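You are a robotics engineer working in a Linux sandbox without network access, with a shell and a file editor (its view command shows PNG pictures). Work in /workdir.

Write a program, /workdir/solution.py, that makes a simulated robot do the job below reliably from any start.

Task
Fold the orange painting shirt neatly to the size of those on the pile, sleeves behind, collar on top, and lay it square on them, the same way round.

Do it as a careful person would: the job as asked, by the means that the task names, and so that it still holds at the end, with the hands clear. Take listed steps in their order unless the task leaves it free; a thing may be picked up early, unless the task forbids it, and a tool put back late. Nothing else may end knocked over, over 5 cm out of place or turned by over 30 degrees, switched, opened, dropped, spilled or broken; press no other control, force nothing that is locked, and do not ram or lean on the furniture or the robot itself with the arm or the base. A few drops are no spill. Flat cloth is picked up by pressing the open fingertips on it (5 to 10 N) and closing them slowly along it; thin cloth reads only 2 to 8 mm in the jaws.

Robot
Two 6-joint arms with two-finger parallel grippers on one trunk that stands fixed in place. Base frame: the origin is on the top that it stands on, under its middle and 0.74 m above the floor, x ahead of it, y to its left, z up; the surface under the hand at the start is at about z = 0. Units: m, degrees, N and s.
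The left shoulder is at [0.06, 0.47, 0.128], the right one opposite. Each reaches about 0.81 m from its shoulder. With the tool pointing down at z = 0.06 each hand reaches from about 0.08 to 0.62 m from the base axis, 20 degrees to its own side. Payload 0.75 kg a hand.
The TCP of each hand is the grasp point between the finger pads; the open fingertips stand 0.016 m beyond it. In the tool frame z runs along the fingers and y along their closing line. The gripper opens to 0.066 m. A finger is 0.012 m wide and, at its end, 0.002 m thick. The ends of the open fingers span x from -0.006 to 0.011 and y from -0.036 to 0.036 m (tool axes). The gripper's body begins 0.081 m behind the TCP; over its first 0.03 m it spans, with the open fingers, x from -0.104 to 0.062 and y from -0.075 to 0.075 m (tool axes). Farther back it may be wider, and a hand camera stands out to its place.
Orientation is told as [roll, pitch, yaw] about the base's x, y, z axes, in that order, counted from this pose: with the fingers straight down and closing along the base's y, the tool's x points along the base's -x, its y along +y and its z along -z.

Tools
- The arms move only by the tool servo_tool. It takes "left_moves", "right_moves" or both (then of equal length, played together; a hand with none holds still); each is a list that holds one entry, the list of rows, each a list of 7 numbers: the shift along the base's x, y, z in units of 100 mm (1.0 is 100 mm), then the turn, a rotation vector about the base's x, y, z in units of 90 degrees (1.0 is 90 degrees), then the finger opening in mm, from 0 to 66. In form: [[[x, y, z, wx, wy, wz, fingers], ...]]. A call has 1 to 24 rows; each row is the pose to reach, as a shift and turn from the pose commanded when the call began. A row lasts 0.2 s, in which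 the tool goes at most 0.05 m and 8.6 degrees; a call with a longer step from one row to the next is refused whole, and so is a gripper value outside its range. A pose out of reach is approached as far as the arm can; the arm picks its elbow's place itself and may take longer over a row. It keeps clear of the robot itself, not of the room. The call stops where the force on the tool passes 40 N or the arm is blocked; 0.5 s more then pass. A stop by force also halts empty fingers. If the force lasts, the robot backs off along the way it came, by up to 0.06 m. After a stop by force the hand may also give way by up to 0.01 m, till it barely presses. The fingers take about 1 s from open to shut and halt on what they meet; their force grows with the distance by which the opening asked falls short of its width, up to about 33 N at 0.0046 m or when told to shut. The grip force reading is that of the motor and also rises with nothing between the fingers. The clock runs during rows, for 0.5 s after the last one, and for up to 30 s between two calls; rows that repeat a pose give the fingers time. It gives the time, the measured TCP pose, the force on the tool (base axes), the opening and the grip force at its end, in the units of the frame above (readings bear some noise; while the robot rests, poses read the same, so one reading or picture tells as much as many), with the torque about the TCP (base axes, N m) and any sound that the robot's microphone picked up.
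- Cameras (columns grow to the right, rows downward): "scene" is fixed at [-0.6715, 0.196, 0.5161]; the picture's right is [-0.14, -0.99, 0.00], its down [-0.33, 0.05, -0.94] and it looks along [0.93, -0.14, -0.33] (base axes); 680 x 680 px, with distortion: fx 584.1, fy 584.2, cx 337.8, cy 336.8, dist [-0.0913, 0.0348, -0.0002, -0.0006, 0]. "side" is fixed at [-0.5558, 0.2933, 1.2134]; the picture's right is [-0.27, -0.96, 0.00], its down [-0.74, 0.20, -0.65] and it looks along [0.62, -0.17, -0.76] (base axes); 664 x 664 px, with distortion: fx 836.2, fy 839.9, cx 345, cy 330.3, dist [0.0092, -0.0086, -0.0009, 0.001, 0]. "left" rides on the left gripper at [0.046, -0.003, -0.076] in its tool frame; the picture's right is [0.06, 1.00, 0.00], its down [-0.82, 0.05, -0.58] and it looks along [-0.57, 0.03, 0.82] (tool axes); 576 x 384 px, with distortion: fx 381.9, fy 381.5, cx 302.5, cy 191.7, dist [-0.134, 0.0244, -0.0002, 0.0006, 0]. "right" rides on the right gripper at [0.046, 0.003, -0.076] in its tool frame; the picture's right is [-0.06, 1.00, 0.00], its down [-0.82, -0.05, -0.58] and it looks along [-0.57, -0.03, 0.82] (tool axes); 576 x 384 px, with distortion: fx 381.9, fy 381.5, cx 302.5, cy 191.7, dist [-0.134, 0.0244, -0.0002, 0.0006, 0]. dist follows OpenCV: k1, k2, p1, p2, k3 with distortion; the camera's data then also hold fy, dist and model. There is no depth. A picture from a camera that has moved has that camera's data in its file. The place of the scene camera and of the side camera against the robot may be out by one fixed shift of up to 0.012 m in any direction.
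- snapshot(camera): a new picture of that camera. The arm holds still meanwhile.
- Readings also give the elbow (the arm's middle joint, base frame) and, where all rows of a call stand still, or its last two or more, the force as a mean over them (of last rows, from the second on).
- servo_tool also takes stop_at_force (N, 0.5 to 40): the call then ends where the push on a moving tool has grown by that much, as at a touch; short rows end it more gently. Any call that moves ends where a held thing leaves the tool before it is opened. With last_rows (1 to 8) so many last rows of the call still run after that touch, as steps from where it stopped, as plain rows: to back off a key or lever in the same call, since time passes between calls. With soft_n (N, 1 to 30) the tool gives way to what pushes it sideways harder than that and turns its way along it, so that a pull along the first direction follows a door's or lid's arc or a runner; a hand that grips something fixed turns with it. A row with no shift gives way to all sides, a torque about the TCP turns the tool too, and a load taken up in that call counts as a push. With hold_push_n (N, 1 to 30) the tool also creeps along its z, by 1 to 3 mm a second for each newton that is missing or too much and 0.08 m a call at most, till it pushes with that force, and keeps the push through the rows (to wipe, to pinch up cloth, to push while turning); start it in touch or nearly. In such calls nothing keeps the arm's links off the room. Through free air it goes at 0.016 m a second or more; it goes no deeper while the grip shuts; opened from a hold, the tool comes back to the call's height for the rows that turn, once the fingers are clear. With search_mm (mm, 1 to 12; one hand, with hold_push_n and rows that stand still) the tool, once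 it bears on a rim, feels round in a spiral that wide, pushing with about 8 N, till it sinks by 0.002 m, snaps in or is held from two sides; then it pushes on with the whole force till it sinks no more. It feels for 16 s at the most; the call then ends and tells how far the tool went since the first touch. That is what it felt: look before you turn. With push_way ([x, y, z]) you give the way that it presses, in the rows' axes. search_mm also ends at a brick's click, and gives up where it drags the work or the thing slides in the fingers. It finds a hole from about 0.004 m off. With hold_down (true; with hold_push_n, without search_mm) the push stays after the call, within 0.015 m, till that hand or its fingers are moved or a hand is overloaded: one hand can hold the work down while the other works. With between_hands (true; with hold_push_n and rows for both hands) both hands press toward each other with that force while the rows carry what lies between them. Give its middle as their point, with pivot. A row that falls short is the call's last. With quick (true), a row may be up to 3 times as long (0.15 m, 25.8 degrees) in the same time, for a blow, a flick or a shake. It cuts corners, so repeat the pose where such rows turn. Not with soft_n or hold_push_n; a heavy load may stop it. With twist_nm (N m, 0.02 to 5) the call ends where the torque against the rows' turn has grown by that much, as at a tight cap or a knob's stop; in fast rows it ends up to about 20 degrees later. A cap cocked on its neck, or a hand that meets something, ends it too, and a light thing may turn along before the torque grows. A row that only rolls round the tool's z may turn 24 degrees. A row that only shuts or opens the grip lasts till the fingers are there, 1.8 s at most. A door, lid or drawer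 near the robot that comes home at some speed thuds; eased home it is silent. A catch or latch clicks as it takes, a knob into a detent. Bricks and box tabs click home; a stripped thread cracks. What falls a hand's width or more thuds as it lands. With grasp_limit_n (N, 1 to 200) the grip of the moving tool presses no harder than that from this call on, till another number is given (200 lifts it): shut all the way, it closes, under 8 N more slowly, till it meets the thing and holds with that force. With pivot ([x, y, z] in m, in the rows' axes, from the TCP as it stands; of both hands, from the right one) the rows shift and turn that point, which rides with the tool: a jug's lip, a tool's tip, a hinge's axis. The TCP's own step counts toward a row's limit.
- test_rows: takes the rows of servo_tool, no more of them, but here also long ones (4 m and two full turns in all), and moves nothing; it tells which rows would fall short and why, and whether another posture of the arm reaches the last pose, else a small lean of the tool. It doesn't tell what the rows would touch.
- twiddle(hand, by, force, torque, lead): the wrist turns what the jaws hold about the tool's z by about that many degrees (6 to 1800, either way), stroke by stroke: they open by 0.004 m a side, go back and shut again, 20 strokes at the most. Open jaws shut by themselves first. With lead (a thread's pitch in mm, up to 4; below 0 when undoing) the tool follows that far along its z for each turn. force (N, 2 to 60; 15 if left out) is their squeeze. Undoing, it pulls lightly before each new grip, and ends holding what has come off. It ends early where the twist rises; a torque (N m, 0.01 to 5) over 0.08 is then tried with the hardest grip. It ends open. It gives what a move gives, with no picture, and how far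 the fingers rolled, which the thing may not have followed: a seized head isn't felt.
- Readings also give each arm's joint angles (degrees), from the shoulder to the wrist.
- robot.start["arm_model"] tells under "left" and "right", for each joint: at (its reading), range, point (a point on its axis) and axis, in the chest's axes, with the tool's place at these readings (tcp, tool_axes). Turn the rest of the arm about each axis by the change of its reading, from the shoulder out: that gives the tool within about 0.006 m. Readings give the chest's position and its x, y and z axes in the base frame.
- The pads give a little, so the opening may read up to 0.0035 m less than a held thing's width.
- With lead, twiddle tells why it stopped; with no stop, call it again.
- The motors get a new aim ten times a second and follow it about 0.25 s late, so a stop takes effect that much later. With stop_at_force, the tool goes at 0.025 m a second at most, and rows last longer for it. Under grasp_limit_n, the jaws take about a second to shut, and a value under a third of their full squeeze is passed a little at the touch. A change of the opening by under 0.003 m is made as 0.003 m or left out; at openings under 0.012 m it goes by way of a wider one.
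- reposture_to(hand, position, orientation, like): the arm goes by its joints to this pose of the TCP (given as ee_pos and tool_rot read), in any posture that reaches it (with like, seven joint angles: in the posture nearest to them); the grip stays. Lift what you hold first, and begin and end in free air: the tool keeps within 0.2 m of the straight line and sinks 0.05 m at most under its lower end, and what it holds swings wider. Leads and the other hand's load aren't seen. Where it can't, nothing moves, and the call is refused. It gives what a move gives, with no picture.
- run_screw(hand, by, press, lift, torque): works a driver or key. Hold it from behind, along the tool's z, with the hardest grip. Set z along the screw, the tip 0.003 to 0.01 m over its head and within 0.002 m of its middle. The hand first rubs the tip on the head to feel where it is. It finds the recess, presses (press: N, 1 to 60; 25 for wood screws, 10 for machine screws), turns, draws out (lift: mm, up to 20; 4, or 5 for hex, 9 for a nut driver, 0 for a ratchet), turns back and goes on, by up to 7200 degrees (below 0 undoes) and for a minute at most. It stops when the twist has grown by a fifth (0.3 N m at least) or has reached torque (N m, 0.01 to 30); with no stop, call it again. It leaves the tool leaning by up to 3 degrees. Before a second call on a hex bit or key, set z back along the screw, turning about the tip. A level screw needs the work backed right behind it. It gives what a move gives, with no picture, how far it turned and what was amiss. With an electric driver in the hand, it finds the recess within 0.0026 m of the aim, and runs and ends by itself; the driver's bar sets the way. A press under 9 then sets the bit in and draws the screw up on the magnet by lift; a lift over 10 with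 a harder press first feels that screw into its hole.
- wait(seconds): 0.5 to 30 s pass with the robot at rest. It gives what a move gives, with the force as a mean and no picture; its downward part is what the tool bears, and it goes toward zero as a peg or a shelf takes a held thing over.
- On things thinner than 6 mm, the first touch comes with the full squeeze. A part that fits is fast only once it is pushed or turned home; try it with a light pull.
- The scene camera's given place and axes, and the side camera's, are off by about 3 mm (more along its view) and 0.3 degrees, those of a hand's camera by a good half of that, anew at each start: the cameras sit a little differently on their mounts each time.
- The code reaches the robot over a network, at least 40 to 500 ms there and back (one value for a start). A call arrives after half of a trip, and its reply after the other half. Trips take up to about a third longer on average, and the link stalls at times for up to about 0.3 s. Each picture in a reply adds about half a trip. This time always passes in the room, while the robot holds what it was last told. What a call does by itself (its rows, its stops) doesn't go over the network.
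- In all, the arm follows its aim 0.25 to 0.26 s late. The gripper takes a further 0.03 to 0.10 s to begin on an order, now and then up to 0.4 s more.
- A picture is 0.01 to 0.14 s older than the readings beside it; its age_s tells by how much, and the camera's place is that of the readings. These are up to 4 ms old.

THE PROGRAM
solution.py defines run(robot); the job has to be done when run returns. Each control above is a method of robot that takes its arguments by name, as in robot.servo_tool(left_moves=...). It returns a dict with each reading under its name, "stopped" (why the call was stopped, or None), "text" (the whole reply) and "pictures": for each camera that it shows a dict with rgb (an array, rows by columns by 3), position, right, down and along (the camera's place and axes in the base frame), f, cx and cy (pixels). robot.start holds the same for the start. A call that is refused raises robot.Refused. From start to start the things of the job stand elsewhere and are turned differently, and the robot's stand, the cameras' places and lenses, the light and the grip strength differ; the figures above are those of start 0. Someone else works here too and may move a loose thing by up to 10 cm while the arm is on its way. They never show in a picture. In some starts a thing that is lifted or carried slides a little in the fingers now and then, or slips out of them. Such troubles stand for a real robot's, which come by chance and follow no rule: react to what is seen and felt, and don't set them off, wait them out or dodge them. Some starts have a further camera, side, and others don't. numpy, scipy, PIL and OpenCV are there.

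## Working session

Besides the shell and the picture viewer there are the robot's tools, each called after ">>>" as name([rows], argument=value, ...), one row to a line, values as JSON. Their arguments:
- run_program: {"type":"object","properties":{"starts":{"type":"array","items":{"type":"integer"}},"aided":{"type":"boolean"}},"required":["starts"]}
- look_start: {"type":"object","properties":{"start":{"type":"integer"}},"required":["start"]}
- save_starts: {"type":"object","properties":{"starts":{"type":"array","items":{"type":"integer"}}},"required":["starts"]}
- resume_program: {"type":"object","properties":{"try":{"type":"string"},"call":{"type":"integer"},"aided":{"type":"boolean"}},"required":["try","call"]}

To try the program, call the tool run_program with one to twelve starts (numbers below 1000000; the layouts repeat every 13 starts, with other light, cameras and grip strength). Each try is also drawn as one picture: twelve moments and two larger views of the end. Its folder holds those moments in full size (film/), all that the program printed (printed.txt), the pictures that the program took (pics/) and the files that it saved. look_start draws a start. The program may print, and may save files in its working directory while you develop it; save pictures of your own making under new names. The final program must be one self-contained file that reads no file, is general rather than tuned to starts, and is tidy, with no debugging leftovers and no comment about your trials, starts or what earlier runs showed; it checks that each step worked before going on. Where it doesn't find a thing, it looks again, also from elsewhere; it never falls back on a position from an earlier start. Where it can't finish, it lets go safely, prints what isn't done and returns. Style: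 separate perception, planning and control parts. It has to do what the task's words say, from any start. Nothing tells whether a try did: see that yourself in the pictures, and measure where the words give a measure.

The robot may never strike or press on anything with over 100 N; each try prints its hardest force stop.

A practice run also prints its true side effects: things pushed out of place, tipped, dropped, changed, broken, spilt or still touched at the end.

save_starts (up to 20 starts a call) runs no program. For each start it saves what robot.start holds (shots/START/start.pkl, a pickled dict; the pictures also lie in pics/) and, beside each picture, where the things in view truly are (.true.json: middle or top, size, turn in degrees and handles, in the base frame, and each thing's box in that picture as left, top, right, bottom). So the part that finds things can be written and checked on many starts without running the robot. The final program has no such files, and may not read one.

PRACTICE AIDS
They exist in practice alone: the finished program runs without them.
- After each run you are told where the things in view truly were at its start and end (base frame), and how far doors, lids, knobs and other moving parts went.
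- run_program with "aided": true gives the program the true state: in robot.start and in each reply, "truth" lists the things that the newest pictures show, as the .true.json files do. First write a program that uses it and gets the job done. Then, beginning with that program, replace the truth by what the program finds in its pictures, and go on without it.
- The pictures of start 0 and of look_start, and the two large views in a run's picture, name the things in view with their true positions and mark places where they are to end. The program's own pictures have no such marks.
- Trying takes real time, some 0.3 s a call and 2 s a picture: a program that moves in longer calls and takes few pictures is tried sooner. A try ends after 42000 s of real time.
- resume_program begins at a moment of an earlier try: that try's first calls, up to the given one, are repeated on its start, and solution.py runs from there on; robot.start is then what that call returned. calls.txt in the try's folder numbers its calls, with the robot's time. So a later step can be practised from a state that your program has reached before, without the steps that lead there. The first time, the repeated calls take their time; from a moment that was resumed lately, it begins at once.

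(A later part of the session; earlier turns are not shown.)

```bash
cd /workdir; cat src/30_control.py; sed -n 1,125p src/12_bench.py
```

```text
# ======================================================================================
# Control: moving the arms, pinching and letting go
# ======================================================================================

OPEN = 66.0
JOINT_FRICTION = np.radians([0.1, 0.42, 0.42, 0.15, 0.15, 0.1])
# Sag of each joint by the lever of the elbow, of the wrist and of the tool (radians per metre).
JOINT_SAG = np.radians([[0, 0, 0], [1.22, 1.63, 1.5], [0, 1.55, 0.6], [0, 0, 2.4], [0, 0, 1.5], [0, 0, 0]])


def sag(hand, q):
    """How far the soft joints give under the arm's weight."""
    def heights(q):
        elbow, tcp, axes = arm_chain(hand, q)
        tool = TOOL_LENGTH * axes[..., 2, 2]
        return np.stack([elbow[..., 2], tcp[..., 2] - tool, tool], -1)

    levers = (heights(q[..., None, :] + 1e-4 * np.eye(6)) - heights(q)[..., None, :]) / 1e-4
    return -(JOINT_SAG * levers).sum(-1)


class Arms:
    """Both arms, driven by true joint angles: reading errors, sag and friction are made up for here."""

    def __init__(self, robot):
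        self.robot = robot
        self.reply = robot.start
        self.room = Room()
        self.errors = {hand: np.zeros(9) for hand in HANDS}
        self.opening = {hand: OPEN for hand in HANDS}
        self.balance = {hand: WhiteBalance() for hand in HANDS}
        self.posture, self.order, self.drift = {}, {}, {}
        for hand in HANDS:
            self.catch_up(hand)

    def read_joints(self, hand):
        axes = Rotation.from_euler("xyz", self.reply[f"{hand}_tool_rot"], degrees=True).as_matrix() @ TOOL_DOWN
        return joints_for(hand, np.array(self.reply[f"{hand}_ee_pos"]), axes)[0]

    def catch_up(self, hand, sagged=True):
        """Take the arm's aim from its readings, as at the start or after a call that was cut short."""
        q = self.read_joints(hand)
        self.posture[hand] = q + self.errors[hand][:6]
        self.order[hand] = tool_pose(hand, q - sagged * sag(hand, q))
        self.drift[hand] = np.zeros(6)

    def set_errors(self, errors):
        for hand in HANDS:
            self.posture[hand] = self.posture[hand] + (errors[hand] - self.errors[hand])[:6]
        self.errors = errors

    def tip(self, hand, measured=False):
        """The lower edge of the fingertips, as aimed at or as measured."""
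        q = self.read_joints(hand) + self.errors[hand][:6] if measured else self.posture[hand]
        tcp, axes = tool_pose(hand, q)
        return tcp - tcp_at(np.zeros(3), axes)

    def holds(self, hand, thickness=0.0007):
        return self.opening[hand] == 0 and self.reply[f"{hand}_grip_width"] > thickness

    def view(self, hand):
        view = View(self.robot.snapshot(camera=hand)["pictures"][hand], hand, self.read_joints(hand))
        view.correct(self.errors[hand])
        self.balance[hand].apply(view)
        return view

    def orders_for(self, hand, track):
        """The poses to ask for so that the arm truly follows the track."""
        aims, before = [], self.posture[hand]
        for q in track:
            self.drift[hand] = np.clip(self.drift[hand] + (q - before) / np.radians(0.6), -1, 1)
            aims.append(q + JOINT_FRICTION * self.drift[hand])
            before = q
        return tool_pose(hand, np.array(aims) - sag(hand, track) - self.errors[hand][:6])

    def play(self, tracks, openings=None, quick=False):
        """Follow tracks of joint angles, a row each; rows that are too long for one step are split."""
        count = len(next(iter(tracks.values())))
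        tracks = {hand: np.vstack([self.posture[hand], track]) for hand, track in tracks.items()}
        longest, widest = (0.135, np.radians(23.5)) if quick else (0.0425, np.radians(7.2))
        parts = np.ones(count)
        for hand, track in tracks.items():
            tcp, axes = tool_pose(hand, track)
            parts = np.max([parts, norm(np.diff(tcp, axis=0)) / longest,
                            norm(turn_between(axes[:-1], axes[1:])) / widest], 0)
        times = np.concatenate([i + np.arange(1, n + 1) / n for i, n in enumerate(np.ceil(parts).astype(int))])
        grips = {hand: np.broadcast_to((openings or {}).get(hand, self.opening[hand]), count) for hand in tracks}
        for chunk in np.array_split(times, np.ceil(len(times) / 24)):
            self.send({hand: np.stack([np.interp(chunk, np.arange(count + 1), joint) for joint in track.T], -1)
                       for hand, track in tracks.items()},
                      {hand: grips[hand][np.ceil(chunk - 1e-9).astype(int) - 1] for hand in tracks}, quick)

    def send(self, tracks, openings, quick):
        moves = {}
        for hand, track in tracks.items():
            tcp, axes = self.orders_for(hand, track)
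            origin, origin_axes = self.order[hand]
            steps = norm(np.diff(np.vstack([origin, tcp]), axis=0))
            turns = norm(turn_between(np.concatenate([[origin_axes], axes[:-1]]), axes))
            quick = bool(quick or steps.max() > 0.0498 or turns.max() > np.radians(8.5))
            moves[f"{hand}_moves"] = [np.column_stack(
                [10 * (tcp - origin), turn_between(origin_axes, axes) / (np.pi / 2), openings[hand]]).tolist()]
            self.posture[hand], self.order[hand] = track[-1], (tcp[-1], axes[-1])
            self.opening[hand] = float(openings[hand][-1])
        self.servo(list(tracks), **moves, **({"quick": True} if quick else {}))
        if any(self.opening[hand] == 0 and not self.holds(hand) for hand in tracks):
            raise Trouble("the cloth slipped out of the fingers")

    def servo(self, hands, **arguments):
        try:
            self.reply = self.robot.servo_tool(**arguments)
            astray = any(norm(self.tip(hand, True) - self.tip(hand)) > 0.035 for hand in hands)
            fault = self.reply["stopped"] or ((astray or "out of reach" in self.reply["text"]) and "it fell short")
        except self.robot.Refused as refusal:
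            fault = str(refusal)
        if fault:
            self.room.caution = min(self.room.caution + 0.005, 0.015) * (fault == "it fell short")
            for hand in hands:
                self.catch_up(hand)
                width = min(1000 * self.reply[f"{hand}_grip_width"], OPEN)
                self.opening[hand] = width if width > 15 else 0.0
            raise Trouble(f"a move was cut short ({fault})")

    def go(self, postures, openings=None):
        """Move through free air."""
        fixed = [hand for hand in HANDS if self.opening[hand] == 0 and hand not in postures]
        rows = free_route(self.posture, {**self.posture, **postures}, self.room, fixed)
        moving = [hand for hand in HANDS if hand in postures or np.abs(rows[hand] - self.posture[hand]).max() > 1e-6]
        self.play({hand: np.vstack([rows[hand], rows[hand][-1]]) for hand in moving}, openings, quick=True)

    def take_up(self, postures, opening=OPEN):
        """Go to these postures with empty hands; an arm that has none is parked."""
        goal = {hand: np.r_[PARKED[:5], self.posture[hand][5]] for hand in HANDS}
        goal = {hand: q for hand, q in goal.items()
                if np.abs(q - self.posture[hand]).max() > 1e-3 or self.opening[hand] != OPEN}
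        if goal or postures:
            self.go({**goal, **postures}, {hand: opening if hand in postures else OPEN for hand in HANDS})

    def anchor(self, hand):
        """Tell the robot the hand's order outright, since presses and stops shift it by amounts known only roughly."""
        tcp, axes = self.order[hand]
        try:
            self.reply = self.robot.reposture_to(
                hand=hand, position=tcp.tolist(), like=self.reply[f"{hand}_joint angles"],
                orientation=Rotation.from_matrix(axes @ TOOL_DOWN).as_euler("xyz", degrees=True).tolist())
        except self.robot.Refused:
            self.catch_up(hand)

    def approach(self, move):
        """Set the open fingers down where a move begins."""
        self.take_up({hand: track[0] for hand, track in move.tracks.items()}, move.opening)
        for hand in move.hands:
            self.anchor(hand)
        self.follow(move, np.r_[1:move.pinch + 1], move.opening)

    def press(self, move, push, shares, opening=0.0):
        """Press the fingertips on the cloth with this force (N) while they go, row by row and by these shares, to the
        move's starts and to this opening."""
        starts = {hand: self.tip(hand, True) for hand in move.hands}
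        sweeps = {hand: at_height(spot - self.tip(hand)[:2], 0) for hand, spot in zip(move.hands, move.starts)}
        grips = np.interp(shares, [0, 1], [move.opening, opening])
        moves = {}
        for hand, sweep in sweeps.items():
            moves[f"{hand}_moves"] = [np.column_stack(
                [10 * np.outer(shares, sweep), np.zeros((len(shares), 3)), grips]).tolist()]
            tcp, axes = tool_pose(hand, self.posture[hand])
            self.posture[hand], self.opening[hand] = joints_for(hand, tcp + sweep, axes)[0], opening
        self.servo(move.hands, **moves, hold_push_n=push, push_way=[0, 0, -1])
        for hand, sweep in sweeps.items():
            tcp, axes = self.order[hand]
            self.order[hand] = tcp + sweep + ((self.tip(hand, True) - starts[hand])[2] - 0.001) * UP, axes

    def pinch(self, move, push):
        """Shut the fingers slowly on the cloth; if they are stopped on the way, they go on from there."""
        for shares in ([0] * 7 + [0.16, 0.32, 0.48, 0.64, 1], [1, 1]):
            with contextlib.suppress(Trouble):
                return self.press(move, push, shares)
            for hand in move.hands:
                self.catch_up(hand, sagged=not self.reply["stopped"])

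    def smooth(self, move):
        """Stroke the cloth outward with both hands, pressing lightly and alike so that it stays in place."""
        self.approach(move)
        self.press(move, 3, [0] * 10 + [0.2, 0.4, 0.6, 0.8, 1, 1], move.opening)
        self.follow(move, np.r_[move.pinch + 2:len(move.rows)], move.opening)

    def follow(self, move, rows, openings):
        self.play({hand: track[rows] for hand, track in move.tracks.items()}, dict.fromkeys(move.hands, openings))

    def back_out(self, move):
        """Undo a pinch and draw back."""
        self.follow(move, np.r_[move.pinch, move.pinch, move.pinch:-1:-1], move.opening)

    def finish(self, move):
        """Carry the cloth on from the move's pause, let go and draw back."""
        rows = np.r_[move.pause + 1:move.release + 1, move.release, move.release:len(move.rows)]
        self.follow(move, rows, move.openings[-1] * (np.arange(len(rows)) > move.release - move.pause))

    def lead(self, hand, places):
        """Move one hand's fingertips on from where they are, through these places."""
        rows = trace([waypoint(np.array([place]), 0, 0) for place in [self.tip(hand), *places]])[:, 0]
        tracks, _ = plan_strokes({hand: Stroke(hand, rows, self.opening[hand])}, self.room, self.posture)
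        self.play({hand: tracks[hand][1:]})

    def open(self, hands, opening):
        self.play({hand: self.posture[hand][None] for hand in hands}, dict.fromkeys(hands, opening))

    def drop(self, hand):
        """Open a hand where it stands, whatever else has failed."""
        self.opening[hand] = OPEN
        with contextlib.suppress(Trouble):
            self.servo([hand], **{f"{hand}_moves": [[[0, 0, 0, 0, 0, 0, OPEN]]]})


# ======================================================================================
# Perception: the pile and the table
# ======================================================================================

USUAL_PILE_HEIGHT = 0.036
FLOWER_TO_COLLAR = 0.18
# The rounded rear end and sides of a shirt on the pile reach this much farther than they are seen to from above.
ROUND_END, ROUND_SIDES = 0.013, 0.004
TABLE_HALF_WIDTH = 0.55


def find_chest(view, height, near=None):
    """The frame of a folded shirt's top (from its flower toward its collar), or None."""
    flower = find_flower(view, height, near)
    if flower is None:
        return None
    angles = np.radians(np.arange(0, 360, 2.5))
    rings = at_height(flower + np.arange(0.028, 0.042, 0.001)[:, None, None] * heading(angles), height)
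    if view.sample(rings, clear_of_fingers(view)).min() < 255:
        return None
    petal = np.angle(-(view.sample(rings)[..., 1] * np.exp(8j * angles)).sum()) / 8
    frames = [Frame(flower, wrap(petal + i * np.pi / 4)) for i in range(8)]
    shoulders = lattice([0.075, -0.065], [0.14, 0.065], 0.005)
    shares = [is_orange(view.sample(at_height(frame.to_table(shoulders), height))).mean() for frame in frames]
    return frames[np.argmax(shares)] if max(shares) > 0.85 else None


def measure_top(view, chest, height):
    """How far a folded shirt reaches behind its flower and how wide it is; None unless it is seen whole."""
    local = lattice([-0.12, -0.15], [0.22, 0.15], CELL)
    points = at_height(chest.to_table(local), height)
    cloth = blobs(is_orange(view.sample(points)), 1)[0]
    clear = view.sample(points, clear_of_fingers(view)) == 255
    if not ndimage.binary_erosion(clear, iterations=2)[cloth].all():
        return None
    band = cloth[np.abs(local[:, 0, 0] - 0.1) < 0.03]
    width = 2 * CELL * min(np.median(half.sum(1)) for half in np.array_split(band, 2, axis=1))
    return ROUND_END - np.percentile(local[cloth][:, 0], 0.3), ROUND_SIDES + width


class Pile:
    """The folded shirts. Their frame lies at the top one's flower and heads toward its collar."""

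    def __init__(self, frame, height, tail, width):
        self.frame, self.height, self.tail, self.width = frame, height, tail, width
        self.length = tail + FLOWER_TO_COLLAR

    def corners(self, margin=0.0):
        half = self.width / 2 + margin
        return self.frame.to_table(box([-self.tail - margin, -half], [FLOWER_TO_COLLAR + margin, half]))

    def distance(self, xy):
        middle = [(FLOWER_TO_COLLAR - self.tail) / 2, 0]
        excess = np.abs(self.frame.to_local(xy) - middle) - [self.length / 2, self.width / 2]
        return norm(np.maximum(excess, 0)) + np.minimum(excess.max(-1), 0)

    def shadow(self, view, height):
        """The cells of the plane at that height which the pile covers or hides from the camera."""
        corners, camera = self.corners(0.014), view.position
        cast = camera[:2] + (corners - camera[:2]) * (camera[2] - height) / (camera[2] - self.height)
        return polygon_mask(hull(np.vstack([corners, cast])))


def find_pile(views, height, near=None):
    """The pile, placed by the view that looks most steeply down on it, or None."""
    found = []
    for view in views:
        chest = find_chest(view, height, near)
        size = chest and measure_top(view, chest, height)
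        if size and 0.02 < size[0] < 0.1 and 0.14 < size[1] < 0.25:
            found.append((unit(view.position - at_height(chest.origin, height))[2], chest, size))
    if not found:
        return None
    _, chest, _ = max(found, key=lambda entry: entry[0])
    return Pile(chest, height, *np.percentile([size for _, _, size in found], 25, axis=0))


def find_table_ends(views):
    """The x of the table's back and front ends, each with whether a wall may stand there."""
    steps, counts, falls = (np.zeros(MAP_SHAPE[0]) for _ in range(3))
    points, rows = at_height(MAP_XY, 0), MAP_XY[:, 0, 0]
    for view in views:
        rgb = view.sample(points)
        usable = (view.sample(points, clear_of_fingers(view)) == 255) & ~is_orange(rgb)
        usable &= (unit(view.position - points)[..., 2] > 0.5) & (np.abs(MAP_XY[..., 1]) < 0.4)
        usable = morph(usable, cv2.MORPH_ERODE, 10)
        shade = cv2.blur(np.log(rgb.mean(-1) + 8), (9, 1))
        steps += (usable & (np.ptp([np.roll(shade, i, 0) for i in range(-3, 4)], axis=0) > 0.1)).sum(1)
        falls += (usable & (np.abs(np.roll(shade, 8, 0) - np.roll(shade, -8, 0)) > 0.5)).sum(1)
        counts += usable.sum(1)
    steps, falls = steps / (counts + 10), falls / (counts + 10)
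    ends = []
    for outward in (np.nonzero(rows < -0.02)[0][::-1], np.nonzero(rows > 0.3)[0]):
        edge = outward[steps[outward] > 0.6]
        if len(edge):
            edge = edge[np.abs(edge - edge[0]) <= 8]
            ends.append((rows[edge].mean(), falls[edge].mean() < 0.5))
        else:
            ends.append((rows[[outward[0], *outward[counts[outward] > 30]][-1]], True))
    return ends


class Bench:
    """The table with the pile. The folder is the hand on the free half, the stacker the one beside the pile."""

    def __init__(self, pile, ends):
        self.pile = pile
        (self.back, wall_behind), (self.front, wall_ahead) = ends
        self.walls = self.back - (0 if wall_behind else 0.2), self.front + (0 if wall_ahead else 0.25)
        self.folder = "left" if pile.corners().mean(0)[1] < 0 else "right"
        self.stacker = OTHER[self.folder]
        self.side = SIDE[self.folder]

    def on_table(self, xy):
        """How far points lie inside the table's rim."""
        x, y = np.moveaxis(xy, -1, 0)
        return np.minimum(np.minimum(x - self.back, self.front - x), TABLE_HALF_WIDTH - np.abs(y))

    def clearance(self, xy):
        """How far points are from what stands on the table or beside it."""
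        return np.min([norm(xy) - MAST_FOOT, self.pile.distance(xy) - 0.012,
                       xy[..., 0] - self.walls[0], self.walls[1] - xy[..., 0],
                       *[norm(xy - SHOULDER[hand][:2]) - ARM_FOOT for hand in HANDS]], 0)
```

```bash
cd /workdir; ls runs | tail -16; for k in 110 111 112 113 114 115 116 117 118 119 120 121; do echo "== $k"; cat runs/029_start$k/printed.txt | head -8; done; ls runs/029_start117 runs/029_start117/film; cd dev; timeout 500 ./py meas.py
```

```text
028_start213
028_start214
028_start219
028_start220
029_start110
029_start111
029_start112
029_start113
029_start114
029_start115
029_start116
029_start117
029_start118
029_start119
029_start120
029_start121
== 110
Starting over after 15 moves, as the shirt is not folded like the others.
The shirt lies on the pile.
== 111
The shirt lies on the pile.
== 112
Starting over after 16 moves, as the shirt is not folded like the others.
Starting over after 29 moves, as the shirt does not lie square on the pile.
The shirt lies on the pile.
== 113
Starting over after 27 moves, as the fingers got no hold on the folded shirt.
Starting over after 42 moves, as its chest and collar do not show on the pile.
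Starting over after 66 moves, as the fingers got no hold on the folded shirt.
The shirt lies on the pile.
== 114
Starting over after 19 moves, as the shirt is not folded like the others.
Starting over after 31 moves, as the shirt does not lie square on the pile.
The shirt lies on the pile.
== 115
Starting over after 25 moves, as its chest is not smooth.
Starting over after 38 moves, as the shirt is not folded like the others.
The shirt lies on the pile.
== 116
The shirt lies on the pile.
== 117
Starting over after 13 moves, as the shirt does not lie square on the pile.
Starting over after 25 moves, as the shirt does not lie square on the pile.
The shirt lies on the pile.
== 118
The shirt lies on the pile.
== 119
The shirt lies on the pile.
== 120
The shirt lies on the pile.
== 121
Starting over after 13 moves, as its chest is not smooth.
Starting over after 25 moves, as the shirt does not lie square on the pile.
The shirt lies on the pile.
runs/029_start117:
calls.txt
film
film.png
pics
printed.txt
solution.py

runs/029_start117/film:
00_0s.png
01_43s.png
02_85s.png
03_142s.png
04_205s.png
05_295s.png
06_459s.png
07_649s.png
08_847s.png
09_991s.png
10_1168s.png
11_1358s.png
110 6 cal 18 [-6, 4] size [233, 206] beyond rear,right,front,left [-5, 22, 8, -5] median edges [-7, 13, -4, -6] nape [108, -18] chest turn -3 box turn -2 fill 0.88 ripple 0.54
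111 7 cal 18 [0, 0] size [229, 188] beyond rear,right,front,left [-7, -6, 6, 5] median edges [-7, -7, -2, 0] nape [111, 12] chest turn 3 box turn 0 fill 0.92 ripple 0.49
112 8 cal 15 [7, 0] size [231, 194] beyond rear,right,front,left [-9, 1, 10, 4] median edges [-11, -6, -3, 0] nape [110, 13] chest turn 3 box turn 3 fill 0.88 ripple 0.74
113 9 cal 17 [-6, -2] size [234, 205] beyond rear,right,front,left [-1, 14, 5, 2] median edges [-2, 10, -4, -1] nape [107, 10] chest turn 4 box turn 1 fill 0.90 ripple 0.50
114 10 cal 17 [-1, 2] size [228, 205] beyond rear,right,front,left [-6, 4, 5, 12] median edges [-8, 0, -5, 8] nape [108, 1] chest turn 2 box turn -2 fill 0.87 ripple 0.71
115 11 cal 18 [4, -1] size [231, 204] beyond rear,right,front,left [-1, 7, 3, 8] median edges [-1, 3, -10, 3] nape [103, 3] chest turn 3 box turn 2 fill 0.91 ripple 0.51
116 12 cal 18 [0, 1] size [241, 195] beyond rear,right,front,left [3, 5, 8, 1] median edges [0, -4, -3, -8] nape [107, -9] chest turn -5 box turn -3 fill 0.90 ripple 0.92
117 0 cal 18 [-2, 3] size [231, 223] beyond rear,right,front,left [-9, 16, 11, 17] median edges [-11, 9, 2, 8] nape [106, 39] chest turn 12 box turn 3 fill 0.82 ripple 0.64
118 1 cal 16 [-7, 1] size [239, 210] beyond rear,right,front,left [10, 12, -1, 9] median edges [4, 7, -14, -2] nape [99, 20] chest turn 5 box turn 6 fill 0.88 ripple 1.00
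119 2 cal 18 [-2, -5] size [245, 202] beyond rear,right,front,left [7, 5, 8, 7] median edges [6, -6, -7, -4] nape [101, 22] chest turn 7 box turn 6 fill 0.90 ripple 0.80
120 3 cal 16 [1, -2] size [237, 196] beyond rear,right,front,left [-9, 9, 17, -2] median edges [-16, 5, 5, -4] nape [119, 6] chest turn 6 box turn 3 fill 0.84 ripple 0.80
121 4 cal 18 [0, 1] size [242, 204] beyond rear,right,front,left [1, 11, 12, 4] median edges [0, 8, -2, -4] nape [109, 16] chest turn 5 box turn 2 fill 0.87 ripple 0.57
```

View /workdir/v/a.png

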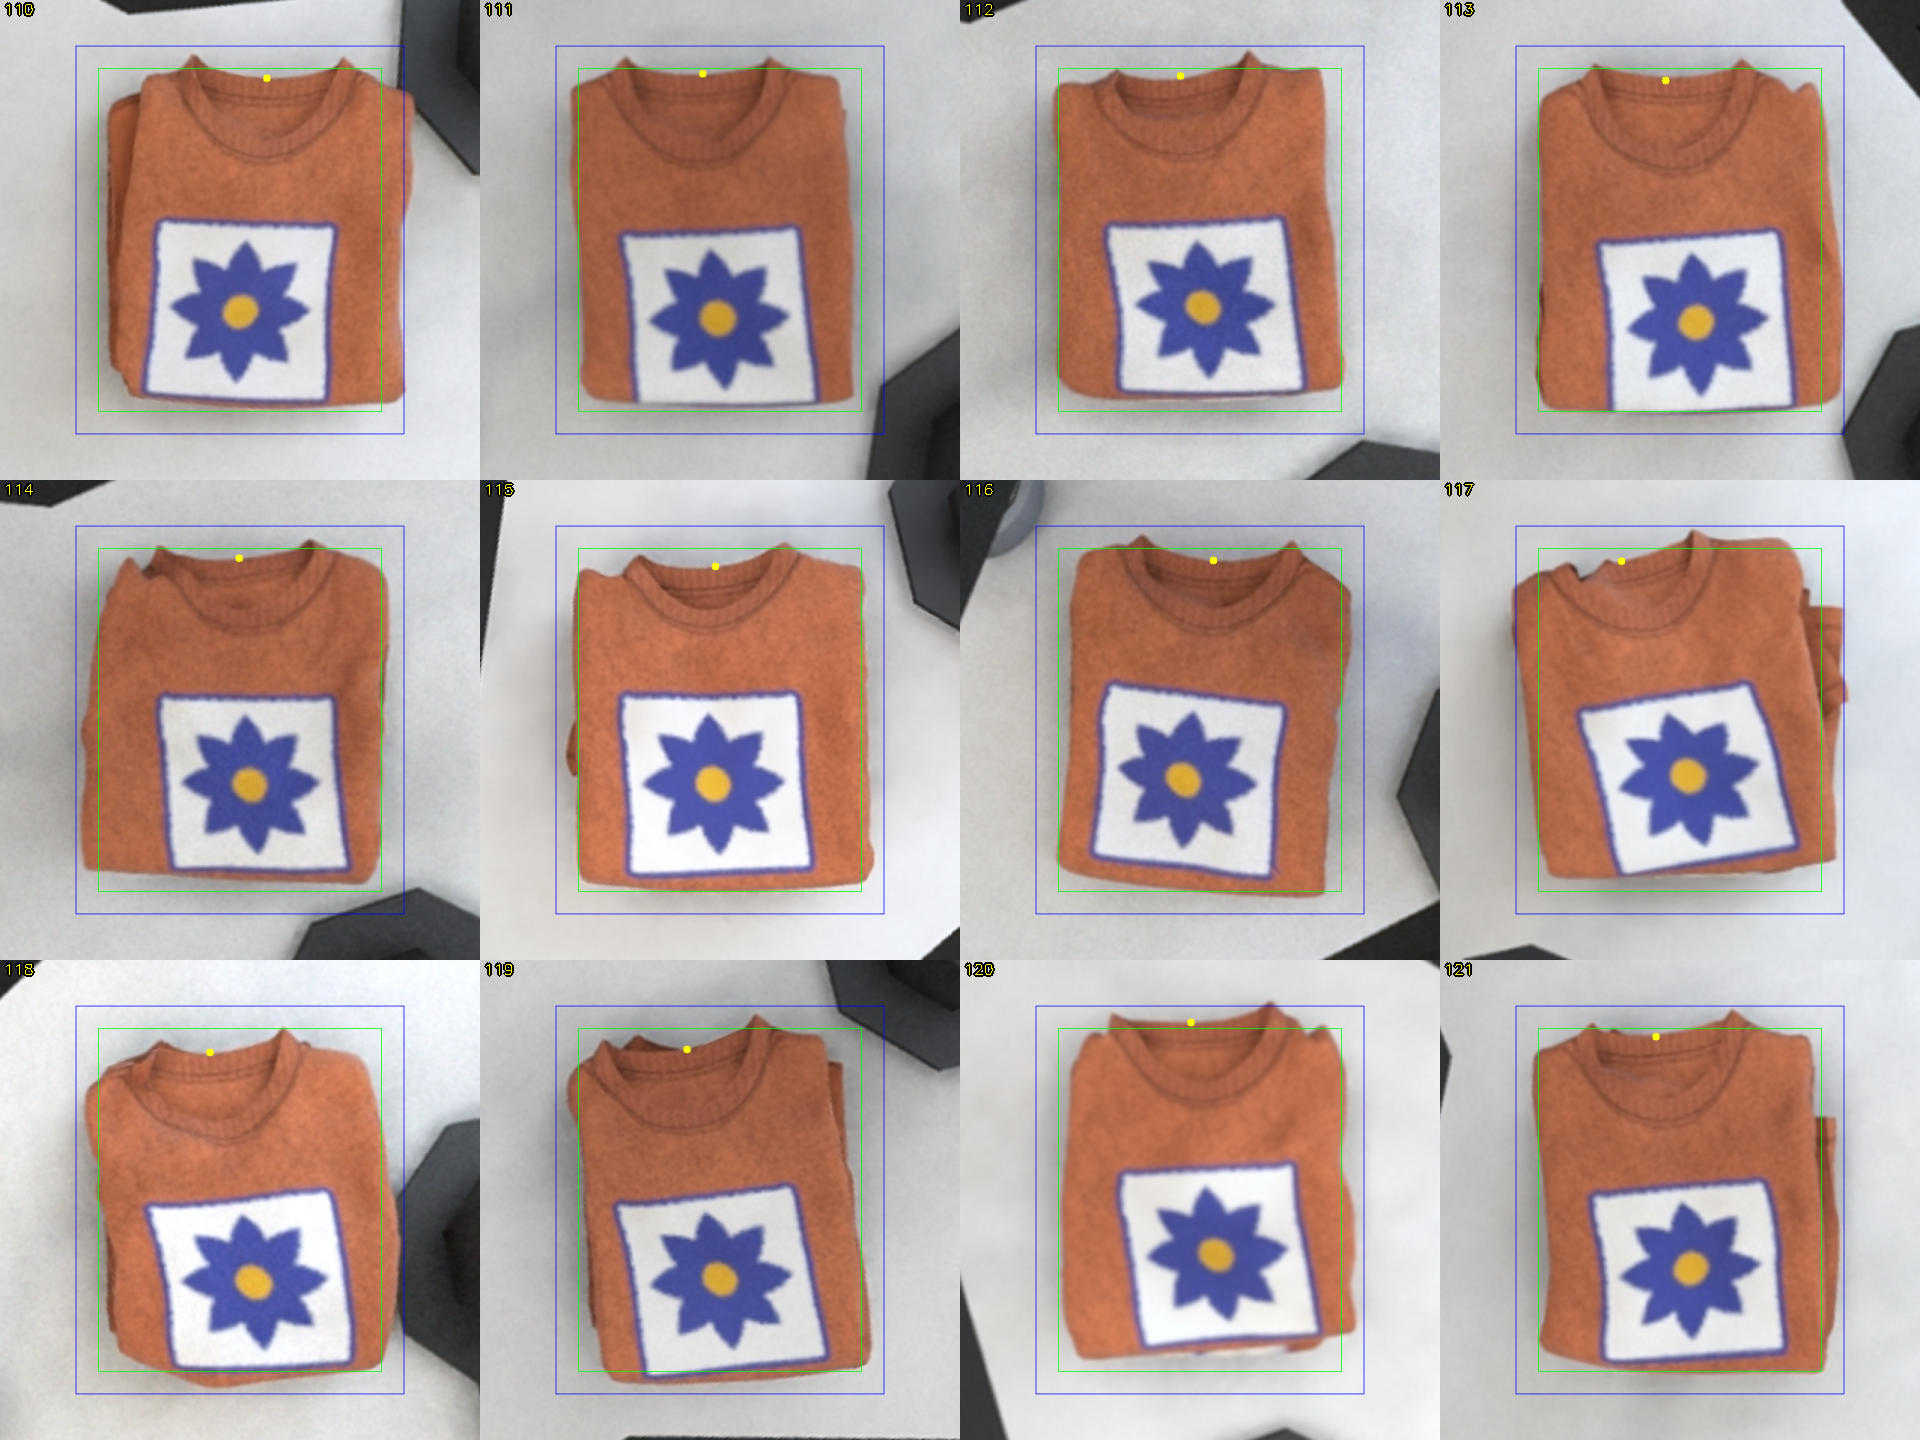

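```bash
cd /workdir; ls runs/029_start117/pics/*.png | xargs -n1 basename | tr '\n' ' '; echo; ls runs/029_start116/pics/*.png | xargs -n1 basename | tr '\n' ' '; echo; sed -n 345,378p runs/029_start117/calls.txt | cut -c1-200; cat dev/mont.py dev/pk.sh
```

```text
000_left.png 000_right.png 000_scene.png 000_side.png 001_left.png 002_right.png 004_left.png 006_right.png 009_left.png 010_right.png 012_left.png 013_right.png 015_left.png 016_right.png 019_left.png 020_right.png 022_left.png 023_right.png 026_left.png 027_right.png 029_left.png 030_right.png 032_left.png 033_right.png 036_left.png 038_right.png 040_left.png 043_right.png 045_right.png 048_left.png 061_right.png 063_left.png 076_right.png 078_left.png 090_right.png 092_left.png 094_left.png 107_right.png 109_left.png 111_left.png 124_right.png 126_left.png 128_left.png 140_right.png 142_left.png 145_left.png 156_right.png 159_left.png 161_left.png 172_right.png 174_left.png 177_left.png 186_left.png 194_left.png 197_left.png 199_right.png 209_left.png 217_left.png 218_right.png 221_right.png 223_left.png 225_right.png 248_right.png 252_right.png 255_left.png 257_right.png 259_right.png 261_left.png 263_left.png 265_right.png 274_right.png 276_left.png 278_left.png 288_right.png 290_left.png 300_right.png 302_left.png 312_right.png 314_left.png 316_left.png 327_right.png 329_left.png 331_left.png 340_left.png 348_left.png 350_left.png 352_right.png 361_left.png 369_left.png 370_right.png 373_right.png 375_left.png 377_right.png 385_left.png 386_right.png 389_right.png 391_left.png 393_right.png 400_left.png 401_right.png 404_right.png 407_left.png 409_right.png 431_right.png 435_right.png 437_left.png 439_right.png 441_left.png 443_left.png 445_right.png 447_left.png 456_right.png 458_left.png 467_right.png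 469_left.png 479_right.png 481_left.png 491_right.png 493_left.png 502_right.png 504_left.png 506_left.png 516_right.png 518_left.png 520_left.png 530_right.png 532_left.png 541_right.png 543_left.png 545_left.png 556_right.png 558_left.png 560_left.png 571_right.png 573_left.png 583_right.png 585_left.png 587_left.png 598_right.png 600_left.png 602_left.png 612_right.png 614_left.png 616_left.png 624_left.png 626_left.png 635_left.png 637_left.png 639_right.png 647_left.png 655_left.png 664_left.png 665_right.png 668_right.png 670_left.png 672_right.png 693_right.png 
000_left.png 000_right.png 000_scene.png 000_side.png 001_left.png 002_right.png 004_left.png 007_left.png 008_right.png 010_left.png 011_right.png 013_left.png 014_right.png 017_left.png 018_right.png 020_left.png 021_right.png 023_left.png 024_right.png 027_left.png 028_right.png 030_left.png 031_right.png 034_left.png 037_right.png 039_left.png 041_right.png 044_left.png 046_right.png 059_left.png 061_right.png 074_left.png 076_right.png 078_right.png 090_left.png 092_right.png 105_left.png 107_right.png 120_left.png 122_right.png 124_right.png 136_left.png 138_right.png 140_right.png 152_left.png 154_right.png 156_right.png 170_left.png 172_right.png 174_right.png 183_right.png 185_right.png 194_right.png 196_right.png 198_left.png 207_left.png 209_left.png 218_left.png 219_right.png 222_left.png 224_left.png 226_left.png 249_left.png 
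345 698.9 s servo_tool
346 699.0 s snapshot
347 701.5 s servo_tool
348 701.6 s snapshot
349 704.6 s servo_tool
350 705.4 s reposture_to
351 706.2 s reposture_to
352 707.2 s servo_tool
353 710.7 s servo_tool
354 713.1 s servo_tool
355 713.1 s snapshot
356 713.2 s snapshot
357 716.8 s servo_tool
358 719.3 s servo_tool
359 719.3 s snapshot
360 721.3 s servo_tool
361 721.4 s snapshot
362 724.0 s servo_tool
363 724.1 s snapshot
364 733.6 s servo_tool
365 734.4 s reposture_to
366 735.2 s reposture_to
367 736.3 s servo_tool
368 739.8 s servo_tool
369 744.0 s servo_tool
370 748.5 s servo_tool
371 750.8 s servo_tool
372 751.6 s reposture_to
373 752.4 s reposture_to
374 753.4 s servo_tool
375 757.1 s servo_tool
376 758.2 s servo_tool
377 761.2 s servo_tool
378 762.0 s reposture_to
import sys,cv2,numpy as np
def mont(ims,cols=3,w=576,names=None):
    l=[]
    for i,a in enumerate(ims):
        a=cv2.resize(a,(w,int(a.shape[0]*w/a.shape[1])),interpolation=cv2.INTER_AREA if w<a.shape[1] else cv2.INTER_CUBIC)
        if names: cv2.putText(a,names[i],(3,14),0,.5,(0,0,0),3);cv2.putText(a,names[i],(3,14),0,.5,(0,255,255),1)
        l.append(a)
    rows=[]
    for i in range(0,len(l),cols):
        r=l[i:i+cols];h=max(a.shape[0] for a in r)
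        r=[np.pad(a,((0,h-a.shape[0]),(0,0),(0,0))) for a in r]+[np.zeros((h,w,3),np.uint8)]*(cols-len(r))
        rows.append(np.hstack(r))
    return np.vstack(rows)
if __name__=='__main__':
    fs=sys.argv[3:]
    cv2.imwrite('/workdir/v/a.png',mont([cv2.imread(f) for f in fs],int(sys.argv[1]),int(sys.argv[2]),[f.split('/')[-1] for f in fs]))
#!/bin/bash
cd /workdir; cat runs/$1_start*/log.txt | grep -E '^(LETGO|STACKED)' | cut -c1-80 | sed 's/STACKED.*/STACKED/' | sort | uniq -c
for d in runs/$1_start*; do echo -n "${d#*start}: "; grep -E '^(PACKET|STACKED|LETGO|MOVE)' $d/log.txt | sed -E 's/^PACKET (.)[a-z]* (.)[a-z]* .* L 0.([0-9]+) W 0.([0-9]+) bulge 0.0([0-9]+) .* skew (-?)0.0([0-9]+) stray 0.0([0-9]+).*/[\1\2 L\3 W\4 b\5 s\6\7 y\8]/; s/^MOVE spr.*/P/; s/^MOVE side.*/F/;s/^MOVE clear.*/X/; s/^MOVE (.).*/\1/; s/^STACKED.*/OK|/; s/^LETGO.*again//; s/^LETGO.*(.{8})$/x(\1)|/' | tr -d '\n'; echo; done
```

```bash
cd /workdir; cat src/25_moves.py
```

```text
# ======================================================================================
# Planning: spreading the shirt out
# ======================================================================================

HOVER, LOW = 0.075, 0.012
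LONGEST_HANG, LAY_SWEEP = 0.51, 0.07
# At an edge, the fingers meet so far inside the cloth. The hand moves in by this share of its opening as they shut,
# so that the inner finger hardly drags the cloth and the outer one sweeps all its layers up.
BITE, SCOOP = 0.02, 1 / 3
SIDE_GRIPS = np.array([CUFF_TOP - [0.002, BITE], HEM_CORNER + [0.018, -BITE]])


class Move:
    """Joint tracks that come down on the first waypoint, pinch there, let go at the last and draw back.

    Outward points from the pinch over the cloth's edge. The fingers begin at the opening and let go by the parting;
    the wipe then brushes the pinched bit flat. What they pinch has to be at least of that thickness. The tilts (at the
    pinch and later, by hand) are two angles: the toe toward the other hand, which keeps the wrists apart, and the pitch
    along the waypoint's yaw. The outcome outlines where the cloth is to lie afterwards. A move that aims at a hem
    (a frame) pauses where the hands see it.
    """

    def __init__(self, room, hands, waypoints, outcome, outward=(0, 0), opening=0.039, parting=0.022, wipe=(0, 0),
                 thickness=0.0017, tilts=0.0, hem=None):
        def displaced(rows, shift, rise):
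            return np.hstack([rows[:, :3] + at_height(shift, rise), rows[:, 3:]])

        first, last = waypoints[0], waypoints[-1]
        approach = trace([displaced(first, (0, 0), HOVER), displaced(first, (0, 0), 0.004)])
        carry = trace([first, displaced(first, (0, 0), LOW), *waypoints[1:]])[1:]
        wiping = [displaced(last, wipe, 0.003)] if np.any(wipe) else []
        self.rows = np.concatenate([approach, carry, trace([last, *wiping, displaced(last, wipe, HOVER)])[1:]])
        self.pinch = self.pause = len(approach) - 1
        self.release = self.pinch + len(carry)
        if hem:
            self.pause = np.nonzero(hem.beyond(self.rows[..., :2]).mean(1) > HEM_VIEW - 0.002)[0][-1]
        self.room, self.hands, self.outcome, self.thickness, self.hem = room, hands, outcome, thickness, hem
        self.opening, self.starts, self.ends = 1000 * opening, first[:, :2], last[:, :2]
        self.standoffs = SCOOP * opening * np.broadcast_to(outward, self.starts.shape)
        since = np.arange(len(self.rows)) - self.pinch
        self.openings = 1000 * np.select([since <= 0, since > len(carry)], [opening, parting])
        before, after = np.broadcast_to(tilts, (2, len(hands), 2))
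        self.tilts = before + np.clip((since - 1) / 9, 0, 1)[:, None, None] * (after - before)
        self.tracks, self.cost = self.plan(0, {hand: PARKED for hand in HANDS if hand not in hands})

    def plan(self, first, now):
        rows, (toes, pitches) = self.rows[first:].copy(), np.split(self.tilts[first:], 2, -1)
        carried = rows[max(self.pinch + 2 - first, 0):]
        carried[..., 2] = np.maximum(carried[..., 2], self.room.floor(carried[..., :2]))
        slants = toes * unit((rows[:, ::-1] - rows)[..., :2]) + pitches * heading(rows[..., 3])
        strokes = {hand: Stroke(hand, rows[:, i], self.openings[first:], self.pinch - first, slants[:, i],
                                self.standoffs[i]) for i, hand in enumerate(self.hands)}
        return plan_strokes(strokes, self.room, now)

    def axes_at(self, row):
        """The axes of each hand's tool at a row, as seen from the row's yaw."""
        return turn(2, -self.rows[row, :, 3]) @ [tool_pose(hand, self.tracks[hand][row])[1] for hand in self.hands]

    def aim_at(self, hem):
        """Bend the path after the pause toward where the hem really lies."""
        rows = self.rows[self.pause:]
        shares = np.clip(np.arange(len(rows)) / 3, 0, 1)[:, None]
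        rows[..., :2] += shares[..., None] * (hem.to_table(self.hem.to_local(rows[..., :2])) - rows[..., :2])
        rows[..., 3] += shares * (hem.angle - self.hem.angle)
        rest, _ = self.plan(self.pause, {hand: track[self.pause] for hand, track in self.tracks.items()})
        for hand, track in self.tracks.items():
            track[self.pause:] = rest[hand]
        self.outcome = hem.to_table(self.hem.to_local(self.outcome))


def first_possible(plan, options, most):
    """The plan for the first of the options that the arms can follow, or None."""
    for option in itertools.islice(options, most):
        try:
            return plan(*option)
        except Trouble:
            continue
    return None


def cheapest(plan, options, flaw):
    """The plan for that one of the options which suits the arms best, counting a flaw (a function of the move)."""
    moves = [move for move in (first_possible(plan, [option], 1) for option in options) if move]
    if not moves:
        raise Trouble("the arms cannot follow the path")
    return min(moves, key=lambda move: move.cost + flaw(move))


def awkwardness(hand, tips):
    """Roughly how far (m) places of the fingertips lie outside the hand's easy reach."""
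    offset, height = tips[..., :2] - SHOULDER[hand][:2], tips[..., 2]
    radius = norm(offset)
    past_middle = np.clip(0.1 - SIDE[hand] * tips[..., 1], 0, 0.1) / 0.1
    return (np.maximum(np.hypot(radius, height - 0.08) - 0.66, 0) + np.maximum(0.21 + 0.2 * height - radius, 0)
            + past_middle * np.maximum(0.1 - 0.1 * height - 0.1 * SIDE[hand] * tips[..., 1] - tips[..., 0], 0))


def best_spots(bench, angles, body, marks, visits):
    """Frames on the table, the best first, in which a body of cloth lies free, its marks can be pinched and the
    hands reach the places that they visit; all these are given in the frame."""
    origins = lattice([0.0, -0.14], [0.54, 0.5], 0.02).reshape(-1, 2) * [1, bench.side]
    origins, angles = np.repeat(origins, len(angles), 0), np.tile(angles, len(origins))
    frames = Frame(origins[:, None], angles[:, None])
    inside = [point for point in lattice(body.min(0) + 0.03, body.max(0), 0.06).reshape(-1, 2)
              if cv2.pointPolygonTest(np.float32(body), point, False) > 0]
    body, marks = frames.to_table(np.vstack([around(body, 0.05), inside])), frames.to_table(marks)
    intrusion = np.maximum(0.012 - bench.clearance(body), 0)
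    cost = 4 * np.maximum(0.01 - bench.on_table(body), 0).mean(1) + 0.3 * np.maximum(0.1 - norm(body).min(1), 0)
    cost[(bench.on_table(body) < 0).mean(1) > 0.15] = np.inf
    cost += 4 * np.maximum(0.045 - bench.pile.distance(body).min(1), 0)
    cost += 3 * intrusion.max(1) + 20 * intrusion[:, -len(inside):].max(1)
    cost += (2 * np.maximum(0.025 - bench.on_table(marks), 0) + np.maximum(0.045 - bench.clearance(marks), 0)).sum(1)
    for hand, places in visits.items():
        tips = at_height(frames.to_table(places[:, :2]), places[:, 2])
        cost += awkwardness(hand, tips).sum(1) + 0.1 * ((norm(tips - SHOULDER[hand]) - 0.45) ** 2).mean(1)
        cost += 8 * np.maximum(tips[..., 0].max(1) + 0.045 - bench.walls[1], 0)
        cost += 20 * np.maximum(NEAREST_REACH + 0.012 - norm(tips[..., :2] - SHOULDER[hand][:2]).min(1), 0)
        cost += 20 * np.maximum(MAST_BERTH + 0.02 - norm(tips[..., :2]).min(1), 0)
    while np.isfinite(cost.min()):
        best = np.argmin(cost)
        yield Frame(origins[best], angles[best])
        cost[norm(origins - origins[best]) + 0.2 * np.abs(angles - angles[best]) < 0.05] = np.inf


def laying_path(ends, depths, way, sweep, floor=0.0):
    """Places (moment by hand) that lay hanging cloth down along a way, so that the hands end at these points.

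    depths tells how much cloth hangs under each hand; its lower end is first swept along so that it trails.
    """
    depths = np.asarray(depths, float)
    stages = [(-0.03, sweep), (0.02, 0.8 * sweep), (0.4 * depths.min(), 0), (depths.min() - LOW, 0),
              (depths.max() - LOW, 0)]
    places = [at_height(ends - way * (np.maximum(depths - laid, 0) + lag + 0.008)[:, None],
                        floor + np.maximum(depths - laid, LOW)) for laid, lag in dict.fromkeys(stages)]
    places[0][:, :2] = places[1][:, :2] - 0.02 * way
    return np.array(places + [at_height(ends, floor + LOW)])


def lift_and_lay(starts, yaw, twist, laying, firmness, stages=((0.05, 0.3), (0.35, 0.7), (0.7, 0.95))):
    """Waypoints that lift cloth from the starts, turn it by the twist on the way and follow the laying path.

    The stages tell which shares of the way and of the rise are done together.
    """
    tops = laying[0]
    middle, arms = starts.mean(0), (starts - starts.mean(0))[:, :2]
    waypoints = [waypoint(starts, yaw, 3)]
    for travel, rise in stages:
        tilt = rise * (tops[:, 2] - tops[:, 2].mean())
        spread = np.sqrt(np.maximum(norm(arms) ** 2 - tilt ** 2, 0))[:, None] * heading(bearing(arms) + travel * twist)
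        centre = middle + np.array([travel, travel, rise]) * (tops.mean(0) - middle)
        waypoints.append(waypoint(centre + at_height(spread, tilt), yaw + travel * twist, firmness))
    return waypoints + [waypoint(places, yaw + twist, firmness) for places in laying]


def plan_one_handed_lay(bench, room, hand, grip, inward, floor=0.0):
    """One hand lifts the shirt at a grip and lays it down at full length, with that end toward the pile (inward) or
    away from it. The stacker cannot reach so far, and only brings it over."""
    length = LONGEST_HANG if hand == bench.folder else LONGEST_HANG / 2
    body = box([0.02 - length, -0.08], [0, 0.08])
    laying = laying_path(np.zeros((1, 2)), [length], np.array([1.0, 0]), 0.05, floor=0.008)
    visits = {OTHER[hand]: np.array([[0 if inward else 0.08 - length, 0, 0]]), hand: laying[[0, 2, -1], 0]}
    angles = bench.side * np.radians(np.arange(70, 111, 10) - 180 * inward)
    spot = next(best_spots(bench, angles, body, np.array([[0, 0], [0.03 - length, 0]]), visits), None)
    if spot is None:
        raise Trouble("there is no room for the shirt")
    waypoints = lift_and_lay(at_height(grip.origin[None], floor + 0.004), grip.angle, 0,
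                             at_height(spot.to_table(laying[..., :2]), laying[..., 2]), 0)
    waypoints[0][:, 4] = 0.5
    return Move(room, [hand], waypoints, spot.to_table(body), opening=0.036, parting=0.04)


def plan_drawing_out(bench, room, sight, corners, inward):
    """Lay the shirt out by the first of these corners that a hand reaches."""
    return first_possible(lambda hand, corner: plan_one_handed_lay(bench, room, hand, sight.grip_at(corner), inward),
                          itertools.product((bench.folder, bench.stacker), corners[:4]), 8)


def plan_clearing(bench, room):
    """Take the shirt off the pile."""
    grip = Frame(bench.pile.frame.to_table([0.02, 0]), bench.pile.frame.angle)
    return plan_one_handed_lay(bench, room, bench.stacker, grip, False, bench.pile.height + 0.01)


def plan_two_handed_lay(bench, room, starts, ends, body, way, angles, marks, gather=0.0, outward=(0, 0)):
    """Folder and stacker lift the cloth at the starts and lay it down where there is room.

    Their ends, the body of the cloth, the way of laying it and the marks that are to be pinched next are given in the
    cloth's frame. As it sinks, the folder draws nearer to the stacker by the gather.
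    """
    hands = [bench.folder, bench.stacker]
    laying = laying_path(ends, ends @ way - (body @ way).min(), way, LAY_SWEEP)
    laying[:, 0, 0] += gather * np.clip((laying[:, 0, 2] - LOW) / 0.2, 0, 1)
    visits = {hand: np.vstack([laying[[0, 2, -1], i], at_height(marks[i], 0)]) for i, hand in enumerate(hands)}
    yaw = bearing(starts[0] - starts[1])

    def plan(spot):
        places = at_height(spot.to_table(laying[..., :2]), laying[..., 2])
        before, after = wrap(np.array([yaw, bearing(places[-1, 0] - places[-1, 1])]) - bench.side * np.pi / 2)
        waypoints = lift_and_lay(at_height(starts, 0), yaw, after - before, places, 0.12)
        return Move(room, hands, waypoints, spot.to_table(body), outward, parting=0.026, wipe=0.02 * spot.turned(way))

    return first_possible(plan, zip(best_spots(bench, angles, body, np.vstack(marks), visits)), 6)


def within_reach(bench, grips):
    """Whether the folder can take the first of two points while the stacker takes the second."""
    strain = max(awkwardness(hand, at_height(grip, 0)) for hand, grip in zip((bench.folder, bench.stacker), grips))
    return strain < 0.1 and bench.side * unit(grips[0] - grips[1])[1] > -0.35 and bench.on_table(grips).min() > 0.012


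def plan_stretching(bench, room, sight, head):
    """Both hands lift a drawn-out shirt by its head and its tail, so that it falls open, and lay it down: away
    from the robot where the table is deep enough for that, else toward it."""
    tails = sight.ranked_corners(lambda corners: norm(corners - head))
    heads = sight.ranked_corners(lambda corners: norm(corners - tails[0]) - 0.5 * norm(corners - head))
    options = [np.array([sight.grip_at(end).origin for end in (heads[0], tail)]) for tail in tails[:2]]
    options = [grips[np.argsort(-bench.side * grips[:, 1])] for grips in options if norm(grips[0] - grips[1]) > 0.33]
    sense, gather = (-1, 0.0) if bench.front > 0.52 else (1, 0.52 - bench.front)
    way = np.array([0, sense * bench.side])

    def plan(grips):
        span = min(norm(grips[0] - grips[1]) + 0.02, 0.48)
        ends = np.array([[min(span, 0.48 - gather), 0], [0, 0]])
        body = np.vstack([ends + [[0.02, 0], [-0.02, 0]], [0.14, 0] - 0.32 * way, [span - 0.14, 0] - 0.24 * way])
        return plan_two_handed_lay(bench, room, grips, ends, body, way,
                                   bench.side * np.radians(90 + sense * np.arange(-7.5, 31, 7.5)),
                                   [body[[2]], ends[[1]] - 0.02 * way], span - ends[0, 0])

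    return next(filter(None, (plan(grips) for grips in options if within_reach(bench, grips))), None)


def side_grips(sight, lie, sign):
    """About where to pinch the sleeve and the hem corner of one side of a spread shirt."""
    def place(pattern_point):
        return lie.place(np.asarray(pattern_point) * [1, sign])

    grips = place(SIDE_GRIPS)
    for i, (corner, outward) in enumerate(((CUFF_TOP, [0, 1]), (HEM_CORNER, [-1, 1]))):
        expected = place(corner)
        if min(sight.bench.on_table(expected), sight.bench.clearance(expected)) > 0.006:
            found = sight.corner_near(expected, unit(place(corner + outward) - expected))
            grip = grips[i] + found - expected
            grips[i] = grip if read_map(sight.depth, grip) > 0.005 else sight.grip_at(found).origin
    return grips


def plan_spreading(bench, room, sight, bite, grips, sign, tuck=0.0):
    """Both hands lift the shirt by the sleeve and the hem corner of one side and lay it flat toward the robot,
    with its collar away from the pile. The tuck tells how far short of its end the sleeve is taken."""
    outward = sign * across(unit(grips[0] - grips[1]))
    bites = np.array([sight.bite(grip, outward, bite) for grip in grips])
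    if not within_reach(bench, bites):
        return None
    held = SIDE_GRIPS - np.outer(np.maximum((grips - bites) @ outward + [tuck, 0], 0), [0, 1])
    slack = max(norm(held[0] - held[1]) - norm(bites[0] - bites[1]) - 0.04, 0)
    ends = (held + [[0.018, -0.006], [0.018 + slack, -0.006]]) * [1, bench.side]
    marks = [CUFF_TOP * [[1, 0.95], [1, -0.95]], HEM_CORNER * [[1, 0.95], [1, 0.4], [1, -0.4], [1, -0.9]]]
    return plan_two_handed_lay(bench, room, bites, ends, PATTERN, np.array([0, bench.side]),
                               bench.side * np.radians(np.arange(70, 131, 5)), marks, outward=outward)


class Unfolding:
    """Chooses the moves that work a crumpled shirt open.

    Whatever the shirt hangs by, a corner of it comes lowest. Hung by that corner in turn and then stretched between
    both ends, it falls open so far that a sleeve and the hem corner of the same side show. By these it is laid flat.
    Taken by its near side it is laid again as it was; taken by its far side it is turned over, which also undoes a
    pleat at the shoulders. If none of this helps, its body is twisted and is hung out by a sleeve.
    """

    def __init__(self, bench, room, seed):
        self.bench, self.room = bench, room
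        self.chance = np.random.default_rng(seed)
        self.stage, self.released, self.lays = "opened", np.zeros((0, 2)), []

    def needs_turning(self, sight, lie):
        lack, (stations, lanes) = lie.lack(sight), np.abs(PATTERN_RIM.T)
        at_collar, at_hem = lack[(stations > 0.3) & (lanes < 0.11)].max(), lack[stations < 0.1].max()
        return sight.shows_print() or (at_hem < 0.02 and (0.015 < at_collar < 0.028 or self.stage == "laid again"))

    def spreading_offers(self, sight, bite, lie, flanks):
        bench, room = self.bench, self.room
        if lie.misfit(sight) < 0.022 and sight.share() > 0.8:
            near = np.sign(lie.frame.ahead[1])
            for sign in (-near, near) if self.needs_turning(sight, lie) else (near, -near):
                grips = side_grips(sight, lie, sign)
                tuck = SIDE_GRIPS[0, 1] - sign * lie.in_pattern(grips[0])[1]
                yield ("laid again" if sign == near else "laid",
                       plan_spreading(bench, room, sight, bite, grips, sign, tuck * (tuck > 0.025)))
        for flank in flanks:
            if flank.doubt < flanks[0].doubt + 0.006:
                grips = np.array([sight.grip_at(corner).origin for corner in (flank.cuff, flank.hem)])
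                yield "laid", plan_spreading(bench, room, sight, bite, grips, flank.sign)

    def offers(self, sight, bite, lie):
        """Moves (or None where one is out of reach) with the stages that they lead to, the most promising first."""
        bench, room, hung = self.bench, self.room, self.stage.startswith("hung")
        most_doubt = 0.028 if hung else 0.04 if sight.share() < 0.42 else 0.0485
        flanks = [flank for flank in find_flanks(sight)[:3] if flank.doubt < most_doubt]
        twisted = self.lays[-2:] == ["laid again"] * 2 and not self.needs_turning(sight, lie)
        if len(self.lays) < 5 + 3 * is_flat(sight, lie, 0.007) and not twisted:
            yield from self.spreading_offers(sight, bite, lie, flanks)
        else:
            yield "hung by a corner", plan_drawing_out(bench, room, sight, [flank.cuff for flank in flanks], False)
        if flanks:
            yield "hung by a corner", plan_drawing_out(bench, room, sight, [flanks[0].hem], True)
        if self.stage == "hung by a corner":
            yield "opened", plan_stretching(bench, room, sight, self.released[0])
        if hung:
            tails = sight.ranked_corners(lambda corners: norm(corners - self.released[0]))
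            inward = bench.side * (self.released[0] - tails[0])[1] > 0
            yield "hung by a corner", plan_drawing_out(bench, room, sight, tails, inward)
        ajar = sight.share() > 0.45
        yield ("hung by a corner" if ajar else "hung",
               plan_drawing_out(bench, room, sight, sight.ranked_corners(self.freshness), ajar))

    def freshness(self, corners):
        """How far corners stick out; those just let go of count less, lest the same pleats be pinched again."""
        stale = (norm(corners[:, None] - self.released) < 0.07).any(1)
        return norm(corners - corners.mean(0)) - stale + self.chance.uniform(0, 0.05 * len(self.released), len(corners))

    def choose(self, sight, bite, lie, skip):
        """The best offer after skipping so many, as far as there are any."""
        possible = ((stage, move) for stage, move in self.offers(sight, bite, lie) if move)
        return [(self.stage, None), *itertools.islice(possible, skip + 1)][-1]

    def note(self, stage, move):
        self.stage, self.released = stage, move.ends
        self.lays = self.lays + [stage] if stage.startswith("laid") else []
```

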